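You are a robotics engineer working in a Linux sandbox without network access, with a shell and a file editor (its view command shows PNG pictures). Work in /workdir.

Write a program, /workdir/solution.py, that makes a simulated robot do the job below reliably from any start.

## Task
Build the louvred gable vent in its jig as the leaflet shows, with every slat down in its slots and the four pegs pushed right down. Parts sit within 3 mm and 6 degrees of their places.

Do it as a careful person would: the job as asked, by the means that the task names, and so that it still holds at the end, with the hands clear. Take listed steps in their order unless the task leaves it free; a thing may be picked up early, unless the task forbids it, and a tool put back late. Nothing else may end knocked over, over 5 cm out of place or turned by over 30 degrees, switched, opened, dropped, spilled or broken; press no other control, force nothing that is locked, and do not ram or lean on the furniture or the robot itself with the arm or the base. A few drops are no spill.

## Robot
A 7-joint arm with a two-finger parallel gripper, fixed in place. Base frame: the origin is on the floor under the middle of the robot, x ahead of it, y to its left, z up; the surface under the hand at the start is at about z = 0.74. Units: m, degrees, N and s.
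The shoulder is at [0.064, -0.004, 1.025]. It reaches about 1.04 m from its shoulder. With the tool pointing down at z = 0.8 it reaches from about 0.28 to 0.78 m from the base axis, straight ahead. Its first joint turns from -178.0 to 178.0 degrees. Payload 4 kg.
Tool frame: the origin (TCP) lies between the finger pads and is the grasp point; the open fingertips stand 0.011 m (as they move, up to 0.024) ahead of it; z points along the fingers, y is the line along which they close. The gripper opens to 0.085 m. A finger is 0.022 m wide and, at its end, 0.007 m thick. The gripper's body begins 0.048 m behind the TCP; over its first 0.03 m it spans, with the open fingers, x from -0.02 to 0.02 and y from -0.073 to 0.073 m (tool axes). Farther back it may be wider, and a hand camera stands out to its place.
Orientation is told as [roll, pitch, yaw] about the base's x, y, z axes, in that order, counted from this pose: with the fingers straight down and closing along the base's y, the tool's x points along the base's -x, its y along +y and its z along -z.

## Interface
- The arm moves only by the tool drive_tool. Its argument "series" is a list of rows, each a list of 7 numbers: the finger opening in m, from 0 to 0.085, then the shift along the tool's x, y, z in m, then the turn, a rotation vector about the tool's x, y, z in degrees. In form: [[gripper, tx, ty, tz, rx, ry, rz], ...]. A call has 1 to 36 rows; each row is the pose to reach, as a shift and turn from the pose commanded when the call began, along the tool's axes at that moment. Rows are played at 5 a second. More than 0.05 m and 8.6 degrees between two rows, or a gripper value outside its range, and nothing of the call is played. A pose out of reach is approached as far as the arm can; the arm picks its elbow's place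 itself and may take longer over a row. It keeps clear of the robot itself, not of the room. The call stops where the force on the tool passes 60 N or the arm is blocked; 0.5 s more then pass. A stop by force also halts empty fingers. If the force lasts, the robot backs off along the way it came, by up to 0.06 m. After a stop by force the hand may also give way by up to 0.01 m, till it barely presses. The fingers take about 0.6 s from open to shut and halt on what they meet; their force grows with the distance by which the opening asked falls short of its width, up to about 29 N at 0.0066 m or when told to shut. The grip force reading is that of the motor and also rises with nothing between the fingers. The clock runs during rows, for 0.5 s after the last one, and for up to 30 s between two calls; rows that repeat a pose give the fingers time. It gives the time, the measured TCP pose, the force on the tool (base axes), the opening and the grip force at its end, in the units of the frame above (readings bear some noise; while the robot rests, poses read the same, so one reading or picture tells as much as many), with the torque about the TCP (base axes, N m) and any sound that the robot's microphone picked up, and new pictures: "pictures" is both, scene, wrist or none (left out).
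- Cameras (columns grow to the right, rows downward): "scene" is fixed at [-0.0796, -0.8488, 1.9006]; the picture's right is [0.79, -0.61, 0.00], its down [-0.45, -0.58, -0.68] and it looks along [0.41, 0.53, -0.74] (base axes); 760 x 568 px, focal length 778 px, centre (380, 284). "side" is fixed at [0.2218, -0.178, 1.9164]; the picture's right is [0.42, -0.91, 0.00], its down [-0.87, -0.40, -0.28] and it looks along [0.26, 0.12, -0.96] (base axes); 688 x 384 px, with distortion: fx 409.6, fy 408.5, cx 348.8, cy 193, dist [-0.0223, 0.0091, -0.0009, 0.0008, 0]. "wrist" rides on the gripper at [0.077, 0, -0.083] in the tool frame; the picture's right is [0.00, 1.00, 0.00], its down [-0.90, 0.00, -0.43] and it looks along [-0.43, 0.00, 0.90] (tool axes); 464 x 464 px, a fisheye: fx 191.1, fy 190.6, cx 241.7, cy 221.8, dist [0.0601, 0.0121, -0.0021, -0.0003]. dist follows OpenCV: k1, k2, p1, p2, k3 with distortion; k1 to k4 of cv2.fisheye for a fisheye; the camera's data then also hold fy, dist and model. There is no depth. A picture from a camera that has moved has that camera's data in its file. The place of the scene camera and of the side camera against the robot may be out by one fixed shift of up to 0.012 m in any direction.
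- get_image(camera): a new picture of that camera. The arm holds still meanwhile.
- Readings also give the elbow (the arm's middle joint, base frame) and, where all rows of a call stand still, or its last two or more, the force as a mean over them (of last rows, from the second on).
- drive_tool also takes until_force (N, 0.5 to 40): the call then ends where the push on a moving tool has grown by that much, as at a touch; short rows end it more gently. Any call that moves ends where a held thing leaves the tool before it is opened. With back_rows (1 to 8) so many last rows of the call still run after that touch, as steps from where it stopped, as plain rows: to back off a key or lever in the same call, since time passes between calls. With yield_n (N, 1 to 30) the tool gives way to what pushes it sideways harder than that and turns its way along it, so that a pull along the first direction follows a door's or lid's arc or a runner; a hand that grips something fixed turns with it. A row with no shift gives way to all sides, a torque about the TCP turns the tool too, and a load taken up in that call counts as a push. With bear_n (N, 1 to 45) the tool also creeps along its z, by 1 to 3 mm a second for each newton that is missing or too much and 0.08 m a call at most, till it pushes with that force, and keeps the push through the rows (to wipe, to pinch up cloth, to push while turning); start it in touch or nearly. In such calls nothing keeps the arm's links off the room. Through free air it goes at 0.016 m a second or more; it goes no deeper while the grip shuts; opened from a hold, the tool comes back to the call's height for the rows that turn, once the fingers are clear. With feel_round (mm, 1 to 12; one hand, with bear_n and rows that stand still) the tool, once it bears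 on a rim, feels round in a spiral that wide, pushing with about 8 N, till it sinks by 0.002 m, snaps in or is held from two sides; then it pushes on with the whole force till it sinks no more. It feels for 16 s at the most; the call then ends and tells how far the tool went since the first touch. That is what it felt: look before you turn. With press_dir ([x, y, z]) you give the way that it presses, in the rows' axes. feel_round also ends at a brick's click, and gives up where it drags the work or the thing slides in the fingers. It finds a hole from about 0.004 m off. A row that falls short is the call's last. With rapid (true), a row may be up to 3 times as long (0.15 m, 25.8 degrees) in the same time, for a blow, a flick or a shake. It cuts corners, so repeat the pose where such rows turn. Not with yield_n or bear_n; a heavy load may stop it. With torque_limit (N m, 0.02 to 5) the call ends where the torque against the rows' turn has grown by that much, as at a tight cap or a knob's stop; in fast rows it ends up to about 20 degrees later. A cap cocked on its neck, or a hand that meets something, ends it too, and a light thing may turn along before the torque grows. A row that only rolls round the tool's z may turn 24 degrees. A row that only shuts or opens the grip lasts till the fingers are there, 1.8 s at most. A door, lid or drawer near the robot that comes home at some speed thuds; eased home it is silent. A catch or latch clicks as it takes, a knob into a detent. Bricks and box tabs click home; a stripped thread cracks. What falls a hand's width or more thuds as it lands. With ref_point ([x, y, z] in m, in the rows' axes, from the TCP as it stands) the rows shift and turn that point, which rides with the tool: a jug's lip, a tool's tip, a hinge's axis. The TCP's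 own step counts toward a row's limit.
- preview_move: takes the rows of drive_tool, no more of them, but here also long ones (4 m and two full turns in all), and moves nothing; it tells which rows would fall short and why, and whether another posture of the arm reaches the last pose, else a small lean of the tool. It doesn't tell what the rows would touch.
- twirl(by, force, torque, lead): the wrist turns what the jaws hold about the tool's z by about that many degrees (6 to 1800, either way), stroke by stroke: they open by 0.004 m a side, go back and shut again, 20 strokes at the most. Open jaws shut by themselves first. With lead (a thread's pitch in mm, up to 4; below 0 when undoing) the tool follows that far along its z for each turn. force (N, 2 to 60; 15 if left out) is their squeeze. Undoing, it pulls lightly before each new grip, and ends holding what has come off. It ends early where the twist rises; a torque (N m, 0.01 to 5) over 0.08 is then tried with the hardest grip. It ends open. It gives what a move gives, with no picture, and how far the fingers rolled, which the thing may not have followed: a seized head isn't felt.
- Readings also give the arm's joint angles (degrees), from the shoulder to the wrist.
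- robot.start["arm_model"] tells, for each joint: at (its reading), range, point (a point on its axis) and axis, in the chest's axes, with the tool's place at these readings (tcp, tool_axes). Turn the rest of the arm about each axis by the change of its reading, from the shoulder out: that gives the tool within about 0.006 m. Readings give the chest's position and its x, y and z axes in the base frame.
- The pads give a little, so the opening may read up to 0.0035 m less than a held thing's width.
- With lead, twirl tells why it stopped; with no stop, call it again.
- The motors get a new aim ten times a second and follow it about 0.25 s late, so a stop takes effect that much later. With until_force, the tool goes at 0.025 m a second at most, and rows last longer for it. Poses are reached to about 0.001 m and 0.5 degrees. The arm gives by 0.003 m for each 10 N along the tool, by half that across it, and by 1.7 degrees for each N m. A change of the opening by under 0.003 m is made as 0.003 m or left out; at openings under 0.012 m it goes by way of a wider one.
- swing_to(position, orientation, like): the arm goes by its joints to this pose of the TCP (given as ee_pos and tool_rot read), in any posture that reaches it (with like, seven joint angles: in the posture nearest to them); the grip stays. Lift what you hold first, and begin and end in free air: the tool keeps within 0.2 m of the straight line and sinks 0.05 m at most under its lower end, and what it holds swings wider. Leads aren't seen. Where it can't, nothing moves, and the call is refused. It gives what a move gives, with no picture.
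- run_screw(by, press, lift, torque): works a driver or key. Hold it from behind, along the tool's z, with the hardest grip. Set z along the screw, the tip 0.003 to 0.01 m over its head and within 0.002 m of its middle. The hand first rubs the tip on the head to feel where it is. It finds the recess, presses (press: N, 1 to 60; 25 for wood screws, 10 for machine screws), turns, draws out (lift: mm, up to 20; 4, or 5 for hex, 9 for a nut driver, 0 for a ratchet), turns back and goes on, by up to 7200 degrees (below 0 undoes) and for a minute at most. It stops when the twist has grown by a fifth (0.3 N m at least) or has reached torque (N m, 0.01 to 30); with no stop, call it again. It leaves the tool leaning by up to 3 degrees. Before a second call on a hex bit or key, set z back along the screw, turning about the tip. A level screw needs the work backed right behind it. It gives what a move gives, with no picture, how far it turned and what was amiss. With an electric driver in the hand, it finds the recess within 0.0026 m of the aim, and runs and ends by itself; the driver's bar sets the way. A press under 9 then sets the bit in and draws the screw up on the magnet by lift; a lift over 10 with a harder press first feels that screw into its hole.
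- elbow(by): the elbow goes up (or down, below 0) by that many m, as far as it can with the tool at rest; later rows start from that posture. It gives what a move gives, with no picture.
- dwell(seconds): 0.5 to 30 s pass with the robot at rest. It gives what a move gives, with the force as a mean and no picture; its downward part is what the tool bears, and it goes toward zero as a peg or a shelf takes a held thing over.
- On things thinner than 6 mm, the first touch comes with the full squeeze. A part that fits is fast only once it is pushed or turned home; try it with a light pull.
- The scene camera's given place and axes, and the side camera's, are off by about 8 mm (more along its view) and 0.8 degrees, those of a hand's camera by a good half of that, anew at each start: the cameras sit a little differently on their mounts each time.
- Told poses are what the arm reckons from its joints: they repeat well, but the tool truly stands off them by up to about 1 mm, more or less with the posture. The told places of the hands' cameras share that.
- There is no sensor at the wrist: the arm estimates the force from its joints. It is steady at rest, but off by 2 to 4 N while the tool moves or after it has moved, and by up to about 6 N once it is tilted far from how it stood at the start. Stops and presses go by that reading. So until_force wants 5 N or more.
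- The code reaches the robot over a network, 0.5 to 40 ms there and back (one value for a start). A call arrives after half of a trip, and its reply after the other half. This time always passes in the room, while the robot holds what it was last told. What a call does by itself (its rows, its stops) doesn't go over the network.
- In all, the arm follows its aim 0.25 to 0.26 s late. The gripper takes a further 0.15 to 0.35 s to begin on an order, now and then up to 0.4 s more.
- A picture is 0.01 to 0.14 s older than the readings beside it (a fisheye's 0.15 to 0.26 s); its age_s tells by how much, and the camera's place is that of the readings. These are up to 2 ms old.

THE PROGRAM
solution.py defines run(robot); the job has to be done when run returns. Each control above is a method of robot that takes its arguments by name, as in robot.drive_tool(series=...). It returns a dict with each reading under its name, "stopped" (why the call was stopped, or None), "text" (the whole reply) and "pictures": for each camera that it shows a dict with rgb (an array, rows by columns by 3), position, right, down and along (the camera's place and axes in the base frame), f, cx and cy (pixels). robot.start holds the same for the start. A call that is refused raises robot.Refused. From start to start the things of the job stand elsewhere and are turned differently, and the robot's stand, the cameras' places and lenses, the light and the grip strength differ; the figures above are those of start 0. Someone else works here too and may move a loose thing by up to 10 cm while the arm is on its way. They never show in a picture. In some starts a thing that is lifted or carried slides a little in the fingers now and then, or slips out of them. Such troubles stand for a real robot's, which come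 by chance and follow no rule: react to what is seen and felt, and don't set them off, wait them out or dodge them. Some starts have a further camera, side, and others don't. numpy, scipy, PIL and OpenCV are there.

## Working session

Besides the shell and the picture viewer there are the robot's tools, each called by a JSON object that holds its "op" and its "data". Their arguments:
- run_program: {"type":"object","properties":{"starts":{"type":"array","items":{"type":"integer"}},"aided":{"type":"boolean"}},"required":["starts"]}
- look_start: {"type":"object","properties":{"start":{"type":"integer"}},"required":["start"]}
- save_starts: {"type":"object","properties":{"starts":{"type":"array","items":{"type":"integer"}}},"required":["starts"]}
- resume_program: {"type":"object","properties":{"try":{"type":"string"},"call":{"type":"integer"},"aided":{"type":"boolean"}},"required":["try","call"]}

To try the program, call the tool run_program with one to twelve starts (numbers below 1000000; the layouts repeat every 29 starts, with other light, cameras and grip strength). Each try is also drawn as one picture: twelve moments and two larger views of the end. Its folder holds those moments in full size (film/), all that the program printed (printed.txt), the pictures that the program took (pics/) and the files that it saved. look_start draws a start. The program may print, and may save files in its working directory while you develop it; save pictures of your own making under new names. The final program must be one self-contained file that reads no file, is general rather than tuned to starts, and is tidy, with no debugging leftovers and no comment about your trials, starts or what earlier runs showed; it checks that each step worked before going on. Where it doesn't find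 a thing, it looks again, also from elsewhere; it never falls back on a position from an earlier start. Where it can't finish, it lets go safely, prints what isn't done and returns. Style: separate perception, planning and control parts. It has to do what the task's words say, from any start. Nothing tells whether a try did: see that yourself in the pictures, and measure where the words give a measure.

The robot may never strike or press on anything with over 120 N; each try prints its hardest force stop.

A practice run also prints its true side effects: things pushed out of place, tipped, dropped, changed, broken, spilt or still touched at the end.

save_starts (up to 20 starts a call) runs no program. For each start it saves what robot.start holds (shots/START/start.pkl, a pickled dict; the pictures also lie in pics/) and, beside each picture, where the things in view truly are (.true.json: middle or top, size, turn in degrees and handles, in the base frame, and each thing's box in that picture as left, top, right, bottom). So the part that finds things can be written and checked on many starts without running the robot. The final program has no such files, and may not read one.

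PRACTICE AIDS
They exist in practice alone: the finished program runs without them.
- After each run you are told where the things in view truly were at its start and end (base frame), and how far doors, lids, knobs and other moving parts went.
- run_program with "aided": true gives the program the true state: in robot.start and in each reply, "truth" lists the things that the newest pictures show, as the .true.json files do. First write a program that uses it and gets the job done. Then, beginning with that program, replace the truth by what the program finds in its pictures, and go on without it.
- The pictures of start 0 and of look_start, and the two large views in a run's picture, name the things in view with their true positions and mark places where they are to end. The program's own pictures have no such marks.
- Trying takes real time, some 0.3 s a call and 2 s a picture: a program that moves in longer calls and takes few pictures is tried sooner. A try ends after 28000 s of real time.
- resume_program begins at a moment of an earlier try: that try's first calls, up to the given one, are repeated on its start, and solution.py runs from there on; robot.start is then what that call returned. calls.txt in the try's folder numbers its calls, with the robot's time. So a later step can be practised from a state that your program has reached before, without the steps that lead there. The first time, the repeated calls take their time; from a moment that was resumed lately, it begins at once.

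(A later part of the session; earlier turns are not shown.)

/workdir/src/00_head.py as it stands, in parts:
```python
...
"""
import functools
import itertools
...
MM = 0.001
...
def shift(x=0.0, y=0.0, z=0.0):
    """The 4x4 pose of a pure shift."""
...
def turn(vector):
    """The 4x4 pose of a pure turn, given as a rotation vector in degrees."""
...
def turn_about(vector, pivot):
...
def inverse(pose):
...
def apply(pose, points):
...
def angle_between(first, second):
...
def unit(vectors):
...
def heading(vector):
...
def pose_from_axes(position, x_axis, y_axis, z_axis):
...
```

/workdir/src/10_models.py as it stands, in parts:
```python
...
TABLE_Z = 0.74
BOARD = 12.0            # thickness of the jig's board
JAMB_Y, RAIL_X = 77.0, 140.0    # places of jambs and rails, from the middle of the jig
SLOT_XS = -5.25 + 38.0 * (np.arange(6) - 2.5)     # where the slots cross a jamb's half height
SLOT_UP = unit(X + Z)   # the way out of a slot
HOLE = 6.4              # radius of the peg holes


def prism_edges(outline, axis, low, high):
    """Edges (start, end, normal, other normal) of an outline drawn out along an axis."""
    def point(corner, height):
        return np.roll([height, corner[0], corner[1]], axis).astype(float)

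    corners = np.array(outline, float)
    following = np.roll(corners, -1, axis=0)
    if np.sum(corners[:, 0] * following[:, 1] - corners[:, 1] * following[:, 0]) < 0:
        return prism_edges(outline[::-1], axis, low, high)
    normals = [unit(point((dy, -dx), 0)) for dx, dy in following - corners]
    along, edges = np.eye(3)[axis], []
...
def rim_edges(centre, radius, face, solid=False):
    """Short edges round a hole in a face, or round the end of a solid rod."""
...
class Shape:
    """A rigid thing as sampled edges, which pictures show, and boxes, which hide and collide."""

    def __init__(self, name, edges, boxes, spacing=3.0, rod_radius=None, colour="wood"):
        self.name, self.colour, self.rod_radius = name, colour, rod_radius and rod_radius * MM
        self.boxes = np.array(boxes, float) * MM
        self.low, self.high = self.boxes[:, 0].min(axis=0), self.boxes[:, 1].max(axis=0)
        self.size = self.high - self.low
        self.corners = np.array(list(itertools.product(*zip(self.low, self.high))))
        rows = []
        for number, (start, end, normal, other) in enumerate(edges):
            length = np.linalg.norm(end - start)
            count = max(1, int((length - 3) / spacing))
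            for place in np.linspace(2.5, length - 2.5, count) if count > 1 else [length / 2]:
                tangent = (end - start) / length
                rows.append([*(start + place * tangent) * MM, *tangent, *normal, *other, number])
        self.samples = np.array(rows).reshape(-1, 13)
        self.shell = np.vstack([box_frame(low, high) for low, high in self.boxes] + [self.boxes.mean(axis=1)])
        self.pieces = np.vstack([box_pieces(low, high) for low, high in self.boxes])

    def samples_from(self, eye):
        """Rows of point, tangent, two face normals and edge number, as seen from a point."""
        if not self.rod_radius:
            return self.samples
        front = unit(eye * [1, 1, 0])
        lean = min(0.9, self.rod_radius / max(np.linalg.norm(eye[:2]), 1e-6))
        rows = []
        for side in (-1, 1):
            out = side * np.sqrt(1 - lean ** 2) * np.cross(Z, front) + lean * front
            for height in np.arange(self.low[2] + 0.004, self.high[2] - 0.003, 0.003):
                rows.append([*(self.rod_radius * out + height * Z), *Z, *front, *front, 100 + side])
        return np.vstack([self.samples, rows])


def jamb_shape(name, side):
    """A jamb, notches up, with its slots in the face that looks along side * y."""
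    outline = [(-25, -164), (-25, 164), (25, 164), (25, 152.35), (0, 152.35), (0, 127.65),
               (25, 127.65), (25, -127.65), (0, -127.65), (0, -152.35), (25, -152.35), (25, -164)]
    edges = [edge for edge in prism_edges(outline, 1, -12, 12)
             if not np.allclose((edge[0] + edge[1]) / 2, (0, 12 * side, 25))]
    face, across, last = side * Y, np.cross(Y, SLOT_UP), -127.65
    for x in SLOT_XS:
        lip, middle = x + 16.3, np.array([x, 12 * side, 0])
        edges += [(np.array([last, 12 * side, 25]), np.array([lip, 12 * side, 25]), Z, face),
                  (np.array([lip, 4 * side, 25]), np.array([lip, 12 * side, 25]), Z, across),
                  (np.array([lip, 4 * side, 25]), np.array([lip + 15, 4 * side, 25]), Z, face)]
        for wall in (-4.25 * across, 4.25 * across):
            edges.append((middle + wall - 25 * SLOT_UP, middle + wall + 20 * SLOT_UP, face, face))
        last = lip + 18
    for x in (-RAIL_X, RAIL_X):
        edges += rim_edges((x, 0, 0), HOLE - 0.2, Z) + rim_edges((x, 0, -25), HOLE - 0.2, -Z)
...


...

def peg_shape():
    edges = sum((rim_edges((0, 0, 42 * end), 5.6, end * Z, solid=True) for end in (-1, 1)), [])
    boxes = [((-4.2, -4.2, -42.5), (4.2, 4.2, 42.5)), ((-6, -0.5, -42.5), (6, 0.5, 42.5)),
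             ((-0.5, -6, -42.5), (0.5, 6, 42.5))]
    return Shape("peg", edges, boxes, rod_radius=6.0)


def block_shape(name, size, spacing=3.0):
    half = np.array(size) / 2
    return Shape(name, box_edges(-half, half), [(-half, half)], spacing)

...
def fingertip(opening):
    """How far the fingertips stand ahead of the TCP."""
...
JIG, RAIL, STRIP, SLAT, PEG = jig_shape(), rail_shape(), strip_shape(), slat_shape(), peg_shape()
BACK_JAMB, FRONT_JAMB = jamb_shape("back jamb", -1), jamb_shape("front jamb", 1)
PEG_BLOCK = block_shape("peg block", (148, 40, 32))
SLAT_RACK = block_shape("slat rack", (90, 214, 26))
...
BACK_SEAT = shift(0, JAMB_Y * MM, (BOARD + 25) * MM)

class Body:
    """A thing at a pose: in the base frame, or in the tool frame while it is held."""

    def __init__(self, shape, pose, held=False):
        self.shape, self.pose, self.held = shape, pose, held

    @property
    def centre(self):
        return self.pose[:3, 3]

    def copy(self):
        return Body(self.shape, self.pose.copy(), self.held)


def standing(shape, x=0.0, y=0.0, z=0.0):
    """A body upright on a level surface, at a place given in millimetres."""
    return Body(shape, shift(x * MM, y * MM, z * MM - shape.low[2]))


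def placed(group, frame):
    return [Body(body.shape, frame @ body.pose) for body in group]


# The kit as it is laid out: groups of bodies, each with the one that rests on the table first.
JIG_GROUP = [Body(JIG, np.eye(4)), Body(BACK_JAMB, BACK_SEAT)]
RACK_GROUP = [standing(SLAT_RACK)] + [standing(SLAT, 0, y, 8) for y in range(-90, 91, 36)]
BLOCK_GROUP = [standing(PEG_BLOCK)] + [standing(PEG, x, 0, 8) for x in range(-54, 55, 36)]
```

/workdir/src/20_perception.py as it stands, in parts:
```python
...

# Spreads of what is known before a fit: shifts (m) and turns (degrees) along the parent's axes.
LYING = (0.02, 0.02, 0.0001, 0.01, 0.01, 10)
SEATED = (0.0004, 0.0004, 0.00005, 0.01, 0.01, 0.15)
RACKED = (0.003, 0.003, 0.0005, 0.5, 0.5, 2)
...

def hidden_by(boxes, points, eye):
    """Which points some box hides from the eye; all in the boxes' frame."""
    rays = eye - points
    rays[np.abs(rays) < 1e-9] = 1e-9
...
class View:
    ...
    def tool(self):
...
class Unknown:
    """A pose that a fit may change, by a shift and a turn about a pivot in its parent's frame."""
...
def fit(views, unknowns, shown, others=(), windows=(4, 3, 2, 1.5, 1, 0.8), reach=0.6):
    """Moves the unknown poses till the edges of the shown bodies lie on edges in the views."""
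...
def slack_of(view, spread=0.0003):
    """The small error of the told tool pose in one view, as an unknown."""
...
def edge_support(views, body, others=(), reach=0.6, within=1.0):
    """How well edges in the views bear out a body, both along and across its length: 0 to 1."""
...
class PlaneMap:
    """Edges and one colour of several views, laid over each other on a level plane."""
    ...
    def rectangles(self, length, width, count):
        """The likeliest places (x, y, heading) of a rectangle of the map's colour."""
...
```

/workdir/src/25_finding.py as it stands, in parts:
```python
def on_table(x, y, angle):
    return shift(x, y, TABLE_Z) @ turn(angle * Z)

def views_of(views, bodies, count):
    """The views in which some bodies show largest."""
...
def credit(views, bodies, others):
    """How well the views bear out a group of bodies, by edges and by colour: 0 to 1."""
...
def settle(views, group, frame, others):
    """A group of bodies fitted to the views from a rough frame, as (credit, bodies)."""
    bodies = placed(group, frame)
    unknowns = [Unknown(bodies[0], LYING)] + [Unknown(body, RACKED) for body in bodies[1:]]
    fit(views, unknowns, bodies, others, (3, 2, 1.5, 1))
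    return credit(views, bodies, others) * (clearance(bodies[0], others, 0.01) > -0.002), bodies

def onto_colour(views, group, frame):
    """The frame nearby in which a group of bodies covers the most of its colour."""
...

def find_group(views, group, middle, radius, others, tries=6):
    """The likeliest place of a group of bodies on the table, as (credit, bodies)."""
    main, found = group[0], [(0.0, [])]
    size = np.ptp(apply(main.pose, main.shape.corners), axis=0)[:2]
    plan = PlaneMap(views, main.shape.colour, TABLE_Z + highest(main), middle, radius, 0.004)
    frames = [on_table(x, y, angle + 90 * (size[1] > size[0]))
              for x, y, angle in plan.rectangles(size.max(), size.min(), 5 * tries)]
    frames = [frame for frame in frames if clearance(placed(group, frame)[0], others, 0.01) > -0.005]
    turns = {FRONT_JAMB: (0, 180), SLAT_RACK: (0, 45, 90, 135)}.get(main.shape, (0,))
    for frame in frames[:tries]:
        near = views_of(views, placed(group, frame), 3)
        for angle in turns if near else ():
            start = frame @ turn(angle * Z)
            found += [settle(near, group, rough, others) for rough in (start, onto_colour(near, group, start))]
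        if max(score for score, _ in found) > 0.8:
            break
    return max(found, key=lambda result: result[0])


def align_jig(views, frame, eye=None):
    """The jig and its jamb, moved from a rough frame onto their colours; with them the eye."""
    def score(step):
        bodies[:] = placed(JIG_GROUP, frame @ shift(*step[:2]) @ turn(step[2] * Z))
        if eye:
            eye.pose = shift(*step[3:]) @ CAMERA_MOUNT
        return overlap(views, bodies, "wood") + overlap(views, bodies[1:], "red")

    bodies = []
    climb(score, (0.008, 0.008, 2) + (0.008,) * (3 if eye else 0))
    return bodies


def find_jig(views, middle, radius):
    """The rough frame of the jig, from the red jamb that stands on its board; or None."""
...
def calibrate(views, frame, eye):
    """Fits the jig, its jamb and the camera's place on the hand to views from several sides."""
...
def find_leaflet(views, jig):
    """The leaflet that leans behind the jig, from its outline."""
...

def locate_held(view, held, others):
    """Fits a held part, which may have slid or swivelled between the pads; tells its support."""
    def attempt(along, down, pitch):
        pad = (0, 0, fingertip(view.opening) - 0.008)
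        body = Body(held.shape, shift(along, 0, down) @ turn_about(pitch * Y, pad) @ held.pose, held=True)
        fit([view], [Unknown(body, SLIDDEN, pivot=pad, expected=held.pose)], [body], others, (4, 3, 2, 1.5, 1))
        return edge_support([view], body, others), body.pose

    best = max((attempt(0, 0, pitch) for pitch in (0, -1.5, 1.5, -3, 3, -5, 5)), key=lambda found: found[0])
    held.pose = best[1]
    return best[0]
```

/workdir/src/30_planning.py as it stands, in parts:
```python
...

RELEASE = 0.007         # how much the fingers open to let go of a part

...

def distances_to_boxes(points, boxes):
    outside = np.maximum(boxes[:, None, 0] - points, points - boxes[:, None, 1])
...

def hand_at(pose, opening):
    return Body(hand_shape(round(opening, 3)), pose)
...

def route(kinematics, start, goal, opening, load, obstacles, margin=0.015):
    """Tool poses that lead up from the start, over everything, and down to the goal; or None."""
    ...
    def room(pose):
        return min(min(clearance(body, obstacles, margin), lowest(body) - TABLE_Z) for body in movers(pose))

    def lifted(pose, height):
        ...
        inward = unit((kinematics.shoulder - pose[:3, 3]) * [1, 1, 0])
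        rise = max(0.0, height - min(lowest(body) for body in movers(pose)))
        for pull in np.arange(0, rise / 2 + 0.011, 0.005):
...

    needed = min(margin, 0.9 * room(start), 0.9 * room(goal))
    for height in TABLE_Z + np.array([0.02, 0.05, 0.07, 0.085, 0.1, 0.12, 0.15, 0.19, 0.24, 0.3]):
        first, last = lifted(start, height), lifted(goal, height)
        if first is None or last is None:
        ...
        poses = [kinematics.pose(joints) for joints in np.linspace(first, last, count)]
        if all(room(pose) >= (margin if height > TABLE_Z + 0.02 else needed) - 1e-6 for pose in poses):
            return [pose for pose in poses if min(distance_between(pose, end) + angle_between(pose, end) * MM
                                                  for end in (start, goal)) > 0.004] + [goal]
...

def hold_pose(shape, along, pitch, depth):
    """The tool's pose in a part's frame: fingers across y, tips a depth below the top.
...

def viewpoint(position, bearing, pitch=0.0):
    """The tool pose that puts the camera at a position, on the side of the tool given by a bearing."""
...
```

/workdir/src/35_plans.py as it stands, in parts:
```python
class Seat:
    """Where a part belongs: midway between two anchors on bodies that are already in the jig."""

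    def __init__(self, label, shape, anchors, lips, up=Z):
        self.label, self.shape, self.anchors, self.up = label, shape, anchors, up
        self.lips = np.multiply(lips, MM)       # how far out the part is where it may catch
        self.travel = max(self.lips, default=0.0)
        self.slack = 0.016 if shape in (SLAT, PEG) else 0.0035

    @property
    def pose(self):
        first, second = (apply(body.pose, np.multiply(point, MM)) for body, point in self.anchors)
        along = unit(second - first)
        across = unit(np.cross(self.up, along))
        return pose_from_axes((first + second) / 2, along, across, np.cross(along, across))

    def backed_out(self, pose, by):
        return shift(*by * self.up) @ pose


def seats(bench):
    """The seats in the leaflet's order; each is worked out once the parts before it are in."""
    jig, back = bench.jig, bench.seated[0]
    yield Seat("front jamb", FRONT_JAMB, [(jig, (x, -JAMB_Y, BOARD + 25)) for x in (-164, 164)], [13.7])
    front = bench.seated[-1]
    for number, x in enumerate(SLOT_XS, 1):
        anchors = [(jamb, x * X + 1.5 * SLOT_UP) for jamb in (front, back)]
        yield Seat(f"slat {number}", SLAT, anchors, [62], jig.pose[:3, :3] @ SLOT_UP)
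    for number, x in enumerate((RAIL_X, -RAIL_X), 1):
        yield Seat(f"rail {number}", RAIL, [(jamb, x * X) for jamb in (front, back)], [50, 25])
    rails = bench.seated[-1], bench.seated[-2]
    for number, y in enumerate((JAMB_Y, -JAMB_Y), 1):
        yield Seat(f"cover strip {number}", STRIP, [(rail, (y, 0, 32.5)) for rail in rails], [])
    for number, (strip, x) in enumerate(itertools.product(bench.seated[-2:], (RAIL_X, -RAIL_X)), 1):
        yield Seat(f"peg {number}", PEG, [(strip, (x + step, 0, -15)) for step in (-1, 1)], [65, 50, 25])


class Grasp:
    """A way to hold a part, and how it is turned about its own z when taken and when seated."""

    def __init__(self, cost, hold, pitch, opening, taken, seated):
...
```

View /workdir/v/a.png

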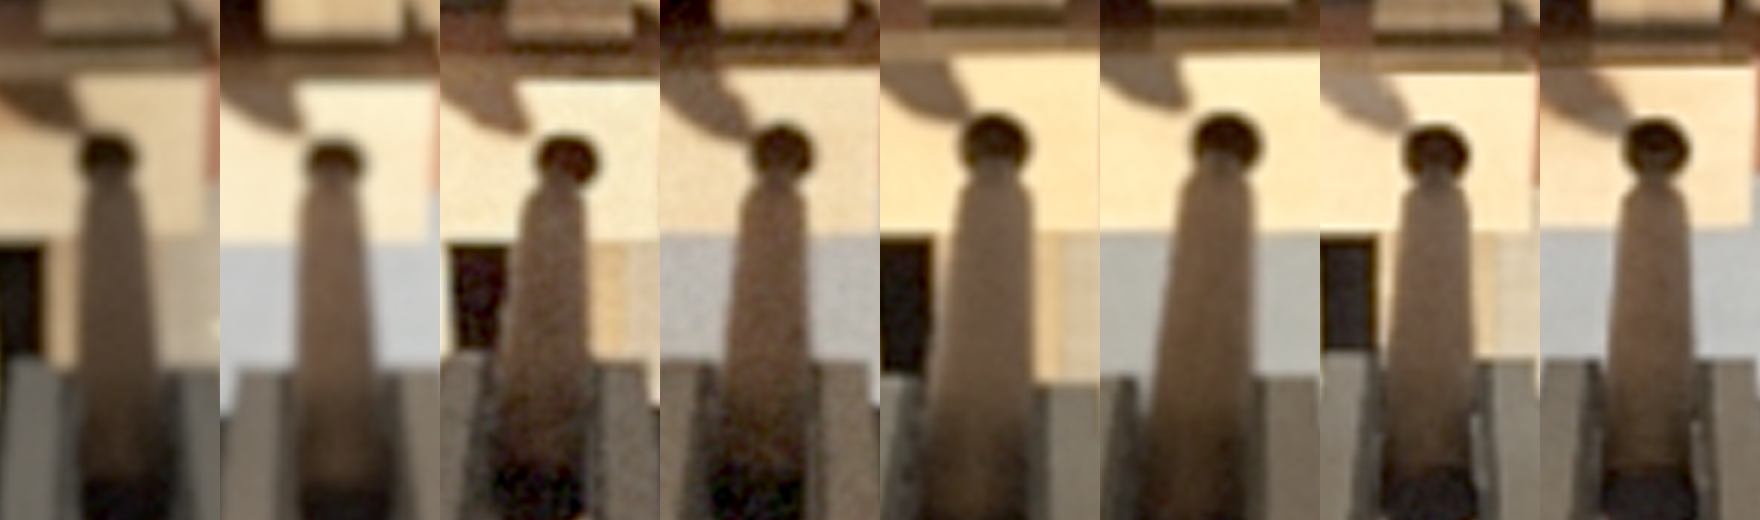

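```bash
cd /workdir; cp -r src dev/src_v1; python3 - <<'E'
def sub(f,a,b):
    s=open(f).read(); assert s.count(a)==1,(f,a,s.count(a)); open(f,'w').write(s.replace(a,b))
def cut(f,a,b,new):
    s=open(f).read(); i=s.index(a); j=s.index(b,i) if b else len(s); open(f,'w').write(s[:i]+new+s[j:])
f='src/10_models.py'
sub(f,'''HOLE = 6.4              # radius of the peg holes
''','''HOLE = 6.4              # radius of the peg holes

# Spreads of what is known before a fit: shifts (m) and turns (degrees) along the parent's axes.
LYING = (0.02, 0.02, 0.0001, 0.01, 0.01, 10)
LEANING = (0.01, 0.01, 0.01, 10, 10, 10)
IN_RACK = (0.003, 0.003, 0.0002, 0.1, 0.1, 2)
IN_HOLE = (0.003, 0.003, 0.0002, 1, 1, 1)
SEATED = (0.0004, 0.0004, 0.00005, 0.01, 0.01, 0.15)
RELEASED = (0.002, 0.002, 0.002, 1, 1, 1)
MOUNTED = (0.01, 0.01, 0.01, 0.7, 0.7, 0.7)
PINCHED = (0.0003, 0.0001, 0.0001, 0.1, 0.1, 0.1)
SLIDDEN = (0.005, 0.0002, 0.005, 0.3, 5, 0.15)
''')
sub(f,'''spacing=3.0, rod_radius=None, colour="wood"):
        self.name, self.colour, self.rod_radius = name, colour, rod_radius and rod_radius * MM
''','''spacing=3.0, lathe=(), colour="wood"):
        self.name, self.colour = name, colour
        self.lathe = np.array(lathe) * MM       # heights and radii, if it is round about z
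''')
cut(f,'        if not self.rod_radius:','def jamb_shape','''        if not len(self.lathe):
            return self.samples
        front, rows = unit(eye * [1, 1, 0]), [self.samples]
        heights = np.arange(self.low[2] + 0.0015, self.high[2] - 0.003, 0.003)
        radii = np.interp(heights, *self.lathe.T)
        lean = min(0.9, radii.max() / max(np.linalg.norm(eye[:2]), 1e-6))
        for side in (-1, 1):
            out = side * np.sqrt(1 - lean ** 2) * np.cross(Z, front) + lean * front
            rows += [[*(radius * out + height * Z), *Z, *front, *front, 100 + side]
                     for height, radius in zip(heights, radii)]
        return np.vstack(rows)


''')
cut(f,'def peg_shape','def block_shape','''def peg_shape():
    """A peg with its pointed end down."""
    edges = rim_edges((0, 0, 42.2), 5.3, Z, solid=True) + rim_edges((0, 0, -42.5), 3, -Z, solid=True)
    boxes = [((-4.2, -4.2, -37), (4.2, 4.2, 42.5)), ((-6, -0.5, -31), (6, 0.5, 41)),
             ((-0.5, -6, -31), (0.5, 6, 41)), ((-2.1, -2.1, -42.5), (2.1, 2.1, -37))]
    return Shape("peg", edges, boxes, lathe=[(-42.5, 3), (-31, 6), (42.5, 6)])


''')
cut(f,'class Body:',None,'''class Body:
    """A thing at a pose: in the base frame, or in the tool frame while it is held."""

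    def __init__(self, shape, pose, freedom=LYING, held=False):
        self.shape, self.pose, self.freedom, self.held = shape, pose, freedom, held
        self.holder = None      # the rack or block in which it stands
        self.astray = False     # whether it has been dropped, or left short of its seat

    @property
    def centre(self):
        return self.pose[:3, 3]

    @property
    def lowest(self):
        return float(apply(self.pose, self.shape.shell)[:, 2].min())

    @property
    def highest(self):
        return float(apply(self.pose, self.shape.shell)[:, 2].max())


def resting(shape, attitude=np.eye(4), x=0.0, y=0.0, z=0.0, freedom=LYING):
    """A body on a level surface, at a place given in millimetres."""
    return Body(shape, shift(x * MM, y * MM, z * MM - Body(shape, attitude).lowest) @ attitude, freedom)


def placed(group, frame):
    return [Body(body.shape, frame @ body.pose, body.freedom) for body in group]


def on_table(x, y, angle):
    return shift(x, y, TABLE_Z) @ turn(angle * Z)


def distances_to_boxes(points, boxes):
    outside = np.maximum(boxes[:, None, 0] - points, points - boxes[:, None, 1])
    return np.linalg.norm(np.maximum(outside, 0), axis=2) + np.minimum(outside.max(axis=2), 0)


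def gap(first, second, enough):
    """The distance between two bodies, told no higher than what is enough."""
    least = enough
    for one, other in ((first, second), (second, first)):
        points = apply(inverse(other.pose) @ one.pose, one.shape.shell)
        near = ((points > other.shape.low - enough) & (points < other.shape.high + enough)).all(axis=1)
        if near.any():
            least = min(least, distances_to_boxes(points[near], other.shape.boxes).min())
    return float(least)


def clearance(body, obstacles, enough=0.05):
    """The least distance from a body to the obstacles."""
    corners = apply(body.pose, body.shape.corners)
    low, high = corners.min(axis=0) - enough, corners.max(axis=0) + enough
    least = enough
    for other in obstacles:
        corners = apply(other.pose, other.shape.corners)
        if (corners.min(axis=0) < high).all() and (corners.max(axis=0) > low).all():
            least = min(least, gap(body, other, enough))
    return least


UPRIGHT, ON_SIDE, TIP_AHEAD = np.eye(4), turn(90 * X), turn(-90 * Y)
FALLEN = {FRONT_JAMB: [ON_SIDE, inverse(ON_SIDE)], RAIL: [ON_SIDE], STRIP: [], SLAT: [ON_SIDE], PEG: [TIP_AHEAD]}

# The kit as it is laid out: groups of bodies, each with the one that rests on the table first.
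JIG_GROUP = [Body(JIG, np.eye(4)), Body(BACK_JAMB, BACK_SEAT)]
KIT = [[resting(FRONT_JAMB)],
       [resting(SLAT_RACK)] + [resting(SLAT, y=y, z=8, freedom=IN_RACK) for y in range(-90, 91, 36)],
       [resting(PEG_BLOCK)] + [resting(PEG, x=x, z=8, freedom=IN_HOLE) for x in range(-54, 55, 36)],
       [resting(STRIP)], [resting(RAIL)], [resting(STRIP)], [resting(RAIL)]]


''')
f='src/20_perception.py'
cut(f,'\n# Spreads of what','\n\ndef hidden_by','')
f='src/25_finding.py'
cut(f,'def on_table','def views_of','')
sub(f,'''    unknowns = [Unknown(bodies[0], LYING)] + [Unknown(body, RACKED) for body in bodies[1:]]
    fit(views, unknowns, bodies, others, (3, 2, 1.5, 1))
''','''    fit(views, [Unknown(body, body.freedom) for body in bodies], bodies, others, (3, 2, 1.5, 1))
''')
cut(f,'def find_group','def align_jig','''def find_group(views, group, middle, radius, others, tries=6):
    """The likeliest place of a group of bodies on the table, as (credit, bodies)."""
    main, found = group[0], [(0.0, [])]
    size = np.ptp(apply(main.pose, main.shape.corners), axis=0)[:2]
    plan = PlaneMap(views, main.shape.colour, TABLE_Z + main.highest, middle, radius, min(0.004, size.min() / 5))
    frames = [on_table(x, y, angle + 90 * (size[1] > size[0]))
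              for x, y, angle in plan.rectangles(size.max(), size.min(), 5 * tries)]
    frames = [frame for frame in frames if clearance(placed(group, frame)[0], others, 0.01) > -0.005]
    turns = {SLAT_RACK: range(0, 360, 45), STRIP: [0], SLAT: [0]}.get(main.shape, [0, 180])
    for frame in frames[:tries]:
        near = views_of(views, placed(group, frame), 3)
        for angle in turns if near else ():
            start = frame @ turn(angle * Z)
            found += [settle(near, group, rough, others) for rough in (start, onto_colour(near, group, start))]
        if max(score for score, _ in found) > 0.7:
            break
    return max(found, key=lambda result: result[0])


def find_part(views, part, middle, radius, others):
    """A single part, as (credit, bodies): where it last stood, or standing or fallen elsewhere."""
    near = views_of(views, [part], 4)
    found = [settle(near, [part], shift(*step * part.pose[:3, 0]), others) for step in (0, -0.007, 0.007)]
    for _, (body,) in found:
        body.holder = part.holder
    attitudes = ([] if part.shape in (SLAT, PEG) else [UPRIGHT]) + FALLEN[part.shape]
    for attitude in attitudes:
        if max(score for score, _ in found) < 0.65:
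            found.append(find_group(views, [resting(part.shape, attitude)], middle, radius, others))
    return max(found, key=lambda result: result[0])


''')
cut(f,'def locate_held',None,'''def locate_held(view, held, others):
    """Fits a held part, which may have slid down or swivelled between the pads."""
    def attempt(drop, pitch):
        start = shift(*-drop * view.tool[2, :3] * [1, 0, 1]) @ turn_about(pitch * Y, pad) @ held.pose
        body = Body(held.shape, start, held=True)
        fit([view], [Unknown(body, SLIDDEN, pivot=pad, expected=held.pose)], [body], others, (4, 3, 2, 1.5, 1))
        return edge_support([view], body, others) - drop - abs(pitch) / 500, body.pose

    pad = (0, 0, fingertip(view.opening) - 0.008)
    starts = itertools.product((0, 0.006, 0.012), (0, -2, 2, -4.5, 4.5, -8, 8))
    held.pose = max((attempt(*start) for start in starts), key=lambda found: found[0])[1]


class Bench:
    """What is known about the things on the table."""

    def __init__(self):
        self.jig = None
        self.fixtures, self.seated, self.loose = [], [], []
        self.missing = [placed(group, on_table(0, 0, 0)) for group in KIT]      # as they last stood
        self.vacated = []       # frames on the table from which parts have been taken

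    def bodies(self, *without):
        return [body for body in self.fixtures + self.seated + self.loose if body not in without]

    def find_jig(self, views, close, frame, eye):
        """Takes in the jig and the leaflet, if the close views bear the jig out."""
        jig, jamb = calibrate(close, frame, eye)
        if credit(close, [jig, jamb], []) > 0.55:
            self.jig, self.seated = jig, [jamb]
            self.fixtures = [jig, find_leaflet(views + close, jig)]
        return self.jig is not None

    def confirm(self, views, body):
        """Fits a loose body afresh; tells whether it still is where it was."""
        fitted = Body(body.shape, body.pose)
        fit(views, [Unknown(fitted, body.freedom)], [fitted], self.bodies(body), (3, 2, 1.5, 1, 1))
        there = edge_support(views, fitted, self.bodies(body)) > 0.55
        if there:
            body.pose = fitted.pose
        return there

    def review(self, views, middle, radius):
        """Counts the loose bodies about a place as missing, unless the views bear them out."""
        for body in [body for body in self.loose if np.linalg.norm((body.centre - middle)[:2]) < radius]:
            if body in self.loose and not self.confirm(views, body):
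                group = [body] + [other for other in self.loose if other.holder is body]
                self.loose = [other for other in self.loose if other not in group]
                self.missing.append(group)

    def search(self, views, middle, radius):
        """Looks for all that is missing; tells whether all has been found."""
        for group in list(self.missing):
            main = group[0]
            if main.shape in FALLEN:
                score, bodies = find_part(views, main, middle, radius, self.bodies())
            else:
                frame = on_table(*main.centre[:2], heading(main.pose[:3, 0]))
                score, bodies = find_group(views, placed(group, inverse(frame)), middle, radius, self.bodies())
            if score > 0.45:
                bodies[0].astray = main.astray
                for body in bodies[1:]:
                    body.holder = bodies[0]
                self.loose += bodies
                self.missing.remove(group)
        return not self.missing

    def sight(self, view, subject, spread):
        """Fits a held or released part together with the work in the jig; tells its support."""
        unknowns = [Unknown(subject, spread), slack_of(view, 0.0005)] + [Unknown(body, SEATED) for body in self.seated]
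        fit([view], unknowns, [subject, self.jig, *self.seated], self.loose, (4, 3, 2, 1.5, 1, 1), 0.35)
        return edge_support([view], subject, self.bodies())


''')
f='src/30_planning.py'
cut(f,'def distances_to_boxes','def hand_at','')
sub(f,'lowest(body) - TABLE_Z)','body.lowest - TABLE_Z)')
sub(f,'min(lowest(body) for','min(body.lowest for')
sub(f,'load, obstacles, margin=0.015):','load, obstacles, margin=0.02):')
sub(f,'''    needed = min(margin, 0.9 * room(start), 0.9 * room(goal))
    for height in TABLE_Z + np.array([0.02, 0.05, 0.07, 0.085, 0.1, 0.12, 0.15, 0.19, 0.24, 0.3]):
''','''    for height in TABLE_Z + np.array([0.115, 0.15, 0.19, 0.24, 0.3, 0.1, 0.085, 0.07]):
''')
sub(f,'''        if all(room(pose) >= (margin if height > TABLE_Z + 0.02 else needed) - 1e-6 for pose in poses):
''','''        if all(room(pose) > margin - 1e-6 for pose in poses):
''')
cut(f,'def hold_pose','def viewpoint','''def fingers_at(point, pitch, opening, corner=0.0):
    """The tool pose with the fingertips at a point, or with their lower corner there.

    The fingers close along y. The camera is towards x, and they point that way by the pitch.
    """
    return shift(*point) @ turn(-pitch * Y) @ turn(180 * X) @ shift(corner * (pitch > 0), 0, -fingertip(opening))


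''')
open('src/35_plans.py','w').write('''class Seat:
    """Where a part belongs: midway between two anchors on bodies that are already in the jig."""

    def __init__(self, label, shape, anchors, lips=(), secure=16, up=Z):
        self.label, self.shape, self.anchors, self.up = label, shape, anchors, up
        self.lips = np.multiply(lips, MM)       # how far out the part is where it may catch
        self.secure = secure * MM               # how far out it may be let go
        self.travel = max(self.lips, default=0.0)

    @property
    def pose(self):
        first, second = (apply(body.pose, np.multiply(point, MM)) for body, point in self.anchors)
        along = unit(second - first)
        across = unit(np.cross(self.up, along))
        return pose_from_axes((first + second) / 2, along, across, np.cross(along, across))

    def backed_out(self, pose, by):
        return shift(*by * self.up) @ pose


def seats(bench):
    """The seats in the leaflet's order; each is worked out once the parts before it are in."""
    jig, back = bench.jig, bench.seated[0]
    yield Seat("front jamb", FRONT_JAMB, [(jig, (x, -JAMB_Y, BOARD + 25)) for x in (-164, 164)], [13.7], 3.5)
    front = bench.seated[-1]
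    for number, x in enumerate(SLOT_XS, 1):
        anchors = [(jamb, x * X + 1.5 * SLOT_UP) for jamb in (front, back)]
        yield Seat(f"slat {number}", SLAT, anchors, [62], 45, jig.pose[:3, :3] @ SLOT_UP)
    for number, x in enumerate((RAIL_X, -RAIL_X), 1):
        yield Seat(f"rail {number}", RAIL, [(jamb, x * X) for jamb in (front, back)], [50, 25], 3.5)
    rails = bench.seated[-1], bench.seated[-2]
    for number, y in enumerate((JAMB_Y, -JAMB_Y), 1):
        yield Seat(f"cover strip {number}", STRIP, [(rail, (y, 0, 32.5)) for rail in rails])
    for number, (strip, x) in enumerate(itertools.product(bench.seated[-2:], (RAIL_X, -RAIL_X)), 1):
        yield Seat(f"peg {number}", PEG, [(strip, (x + step, 0, -15)) for step in (-1, 1)], [60], 45)


def parking(body):
    """A seat for a part that is to stand where an upright body stands."""
    return Seat("parking place", body.shape, [(body, X), (body, 2 * X * 0 - X)][::-1])


# Ways to hold each part: the attitude in which it rests, the best pitch of the tool, depths of the
# fingertips below its top and offsets along it (mm, the best first).
GRIPS = {FRONT_JAMB: [(attitude, 15, (22,), (0, 20, -20, -40)) for attitude in (UPRIGHT, turn(180 * Z))],
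         RAIL: [(UPRIGHT, 10, (20, 16), (0, -20, 20, -40))],
         STRIP: [(UPRIGHT, 5, (13.5,), (0, 30, -30, -60))],
         SLAT: [(UPRIGHT, 0, (20, 16), (0, -20, -40)), (ON_SIDE, 0, (7,), (0, -20, 20))],
         PEG: [(UPRIGHT, 0, (17.5,), (0,)), (TIP_AHEAD, 50, (11,), (-25,))]}
HALF_TURNS = [UPRIGHT] + [turn(180 * axis) for axis in (Z, X, Y)]
SYMMETRIES = {FRONT_JAMB: HALF_TURNS[:1], RAIL: HALF_TURNS[:2], STRIP: HALF_TURNS, SLAT: HALF_TURNS,
              PEG: [turn(angle * Z) for angle in range(0, 360, 15)]}

Hold = collections.namedtuple("Hold", "cost pose width attitude")
Grasp = collections.namedtuple("Grasp", "cost hold taken opening seated short")


@functools.lru_cache(maxsize=None)
def holds(shape):
    """Tool poses in a part's frame by which it can be held, the best first."""
    found = []
    for attitude, best_pitch, depths, offsets in GRIPS[shape]:
        _, width, height = np.ptp(apply(attitude, shape.corners), axis=0)
        for pitch, depth, along in itertools.product(range(0, 61, 5), depths, offsets):
            tips = (along * MM, 0, height / 2 - depth * MM + 0.0115 * np.sin(np.radians(pitch)))
            cost = abs(pitch - best_pitch) / 25 + abs(along - offsets[0]) / 40 + (depths[0] - depth) / 6
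            if abs(pitch - best_pitch) <= 45:
                found.append(Hold(cost, inverse(attitude) @ fingers_at(tips, pitch, width), width, attitude))
    return sorted(found, key=lambda hold: hold.cost)


def way_out(pose, up):
    """The way along which open fingers come off a part: upwards, but square to their closing."""
    free = up - (up @ pose[:3, 1]) * pose[:3, 1]
    return unit(free) if np.linalg.norm(free) > 0.5 else -pose[:3, 2]


def pose_cost(kinematics, pose, opening, obstacles, *ways):
    """How awkward and how tight it is for the hand to be at a pose, and to go some ways from it."""
    poses = [pose] + [shift(*share * way) @ pose for way in ways for share in (1, 0.3)]
    strain = max(kinematics.strain(pose) for pose in poses) if pose[2, 2] < -0.4 else np.inf
    if strain == np.inf or hand_at(pose, opening).lowest < TABLE_Z + 0.0005:
        return np.inf
    room = min(clearance(hand_at(pose, opening), obstacles, 0.006) for pose in poses)
    return strain + (0.006 - room) / 0.003 if room > 0.001 else np.inf


def cheapest(options, cost):
    """The cheapest of (extra cost, option) pairs, as (whole cost, option)."""
    best = np.inf, None
    for extra, option in sorted(options, key=lambda pair: pair[0]):
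        if extra < best[0]:
            best = min(best, (extra + cost(*option), option), key=lambda pair: pair[0])
    return best


def plan_grasp(kinematics, part, seat, obstacles):
    """The best grasp that serves both to take a part and to seat it; or None."""
    def taking(spin, opening):
        pose = part.pose @ spin @ hold.pose
        return pose_cost(kinematics, pose, opening, obstacles, 0.05 * way_out(pose, Z))

    def seating(spin, short):
        pose = seat.backed_out(goal @ spin @ hold.pose, short)
        return pose_cost(kinematics, pose, hold.width + RELEASE, obstacles,
                         (seat.travel + 0.025 - short) * seat.up, 0.04 * way_out(pose, seat.up))

    best, goal, spins = None, seat.pose, SYMMETRIES[part.shape]
    shorts = [short for short in (0, 0.01, 0.02, 0.03, 0.042) if short == 0 or short < seat.secure > 0.03]
    for hold in holds(part.shape):
        if best and hold.cost >= best.cost:
            break
        facing_up = [spin for spin in spins if (part.pose @ spin @ inverse(hold.attitude))[2, 2] > 0.6]
        take, taken = cheapest([((0.01 - slack) * 100, (spin, hold.width + 2 * slack))
                                for spin in facing_up for slack in (0.01, 0.007, 0.004)], taking)
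        if take < np.inf:
            put, seated = cheapest([(short * 50, (spin, short)) for spin in spins for short in shorts], seating)
            if hold.cost + take + put < (best.cost if best else np.inf):
                best = Grasp(hold.cost + take + put, hold, *taken, *seated)
    return best


def plan_press(kinematics, seat, obstacles, tool):
    """The tool pose, turned little from a given one, with shut fingertips on a seated part; or None."""
    tops = [seat.pose @ spin @ fingers_at(seat.shape.high * Z, pitch, 0.0, 0.01)
            for spin in SYMMETRIES[seat.shape] for pitch in range(0, 46, 5)]
    options = [(angle_between(top, tool) / 60 + (1 + top[:3, 2] @ seat.up) * 10, (top,))
               for top in tops if top[:3, 2] @ seat.up < 0]
    cost, option = cheapest(options, lambda top: pose_cost(kinematics, top, 0.0, obstacles, 0.06 * seat.up))
    return option[0] if cost < np.inf else None


def plan_rake(kinematics, part, seat, obstacles):
    """Tool poses that draw a flat part sideways into reach with the open fingers; or None."""
    outward = part.pose[:3, 1] * np.sign(part.pose[:3, 1] @ (part.centre - kinematics.shoulder))
    frame = on_table(*part.centre[:2], heading(outward))
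    for pull in np.arange(0.02, 0.22, 0.025):
        drawn = Body(part.shape, shift(*-pull * outward) @ part.pose)
        if clearance(drawn, obstacles) < 0.03:
            return None
        if plan_grasp(kinematics, drawn, seat, obstacles):
            for pitch in (25, 35, 45, 55):
                beyond = part.shape.high[1] + 0.008 + 0.012 * np.tan(np.radians(pitch))
                start = frame @ fingers_at((beyond, 0, 0.003), pitch, WIDE, 0.0115)
                poses = [start, shift(*-(pull + 0.028) * outward) @ start]
                if all(pose_cost(kinematics, pose, WIDE, obstacles, 0.05 * Z) < 0.5 for pose in poses):
                    return poses
    return None


def plan_clearing(kinematics, bench, seat):
    """A loose part that is in the way of a step, a place to park it, and a grasp; or None."""
    parts = [part for part in bench.loose if part.shape is seat.shape]
    for other, frame in itertools.product(bench.loose, bench.vacated):
        if other.shape in (RAIL, STRIP) and other.shape is not seat.shape:
            parked, = placed([resting(other.shape)], frame)
            if clearance(parked, bench.bodies(other)) > 0.015 and any(
                    plan_grasp(kinematics, part, seat, bench.bodies(other, part) + [parked]) for part in parts):
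                grasp = plan_grasp(kinematics, other, parking(parked), bench.bodies(other))
                if grasp:
                    return other, parking(parked), grasp
    return None


def plan_view(kinematics, position, bearing=None):
    """An easy tool pose with the camera near a position, leaning outwards as far as needed; or None."""
    outward = unit((position - kinematics.shoulder) * [1, 1, 0])
    options = []
    for pitch, back, swing in itertools.product((0, 10, 20, 30), (0, 0.04, 0.08, 0.14, -0.05), (0, -20, 20, -45, 45)):
        facing = swing + (heading(outward) if bearing is None else bearing)
        pose = viewpoint(position - back * outward, facing, pitch)
        options.append((2 * kinematics.strain(pose) + pitch / 30 + abs(back) / 0.05 + abs(swing) / 30, pose))
    cost, pose = min(options, key=lambda option: option[0])
    return pose if cost < np.inf else None


def wiggle(seat, goal, start, end, reach=0.0012):
    """Tool poses that work a part inwards from one depth to another, shaking it to all sides."""
    frame, poses = seat.pose, []
    spin = 0 if seat.shape is PEG else 0.7 * np.degrees(reach / seat.shape.high[0])
    for row, share in enumerate(np.linspace(0, 1, 34)):
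        size = min(1, 3 * share, 8 * (1 - share))
        x, y, angle = size * np.sin(row * np.array([0.55, 0.95, 0.7]))
        offset = frame @ shift(reach * x, reach * y) @ turn(spin * angle * Z) @ inverse(frame)
        poses.append(seat.backed_out(offset @ goal, start + share * (end - start)))
    return poses


'''.replace('[(body, X), (body, 2 * X * 0 - X)][::-1]','[(body, -X), (body, X)]'))
sub('src/00_head.py','import functools','import collections\nimport functools')
sub('src/30_planning.py','RELEASE = 0.007 ','WIDE = 0.085            # the widest opening\nRELEASE = 0.007 ')
E
```

```text
(no output)
```

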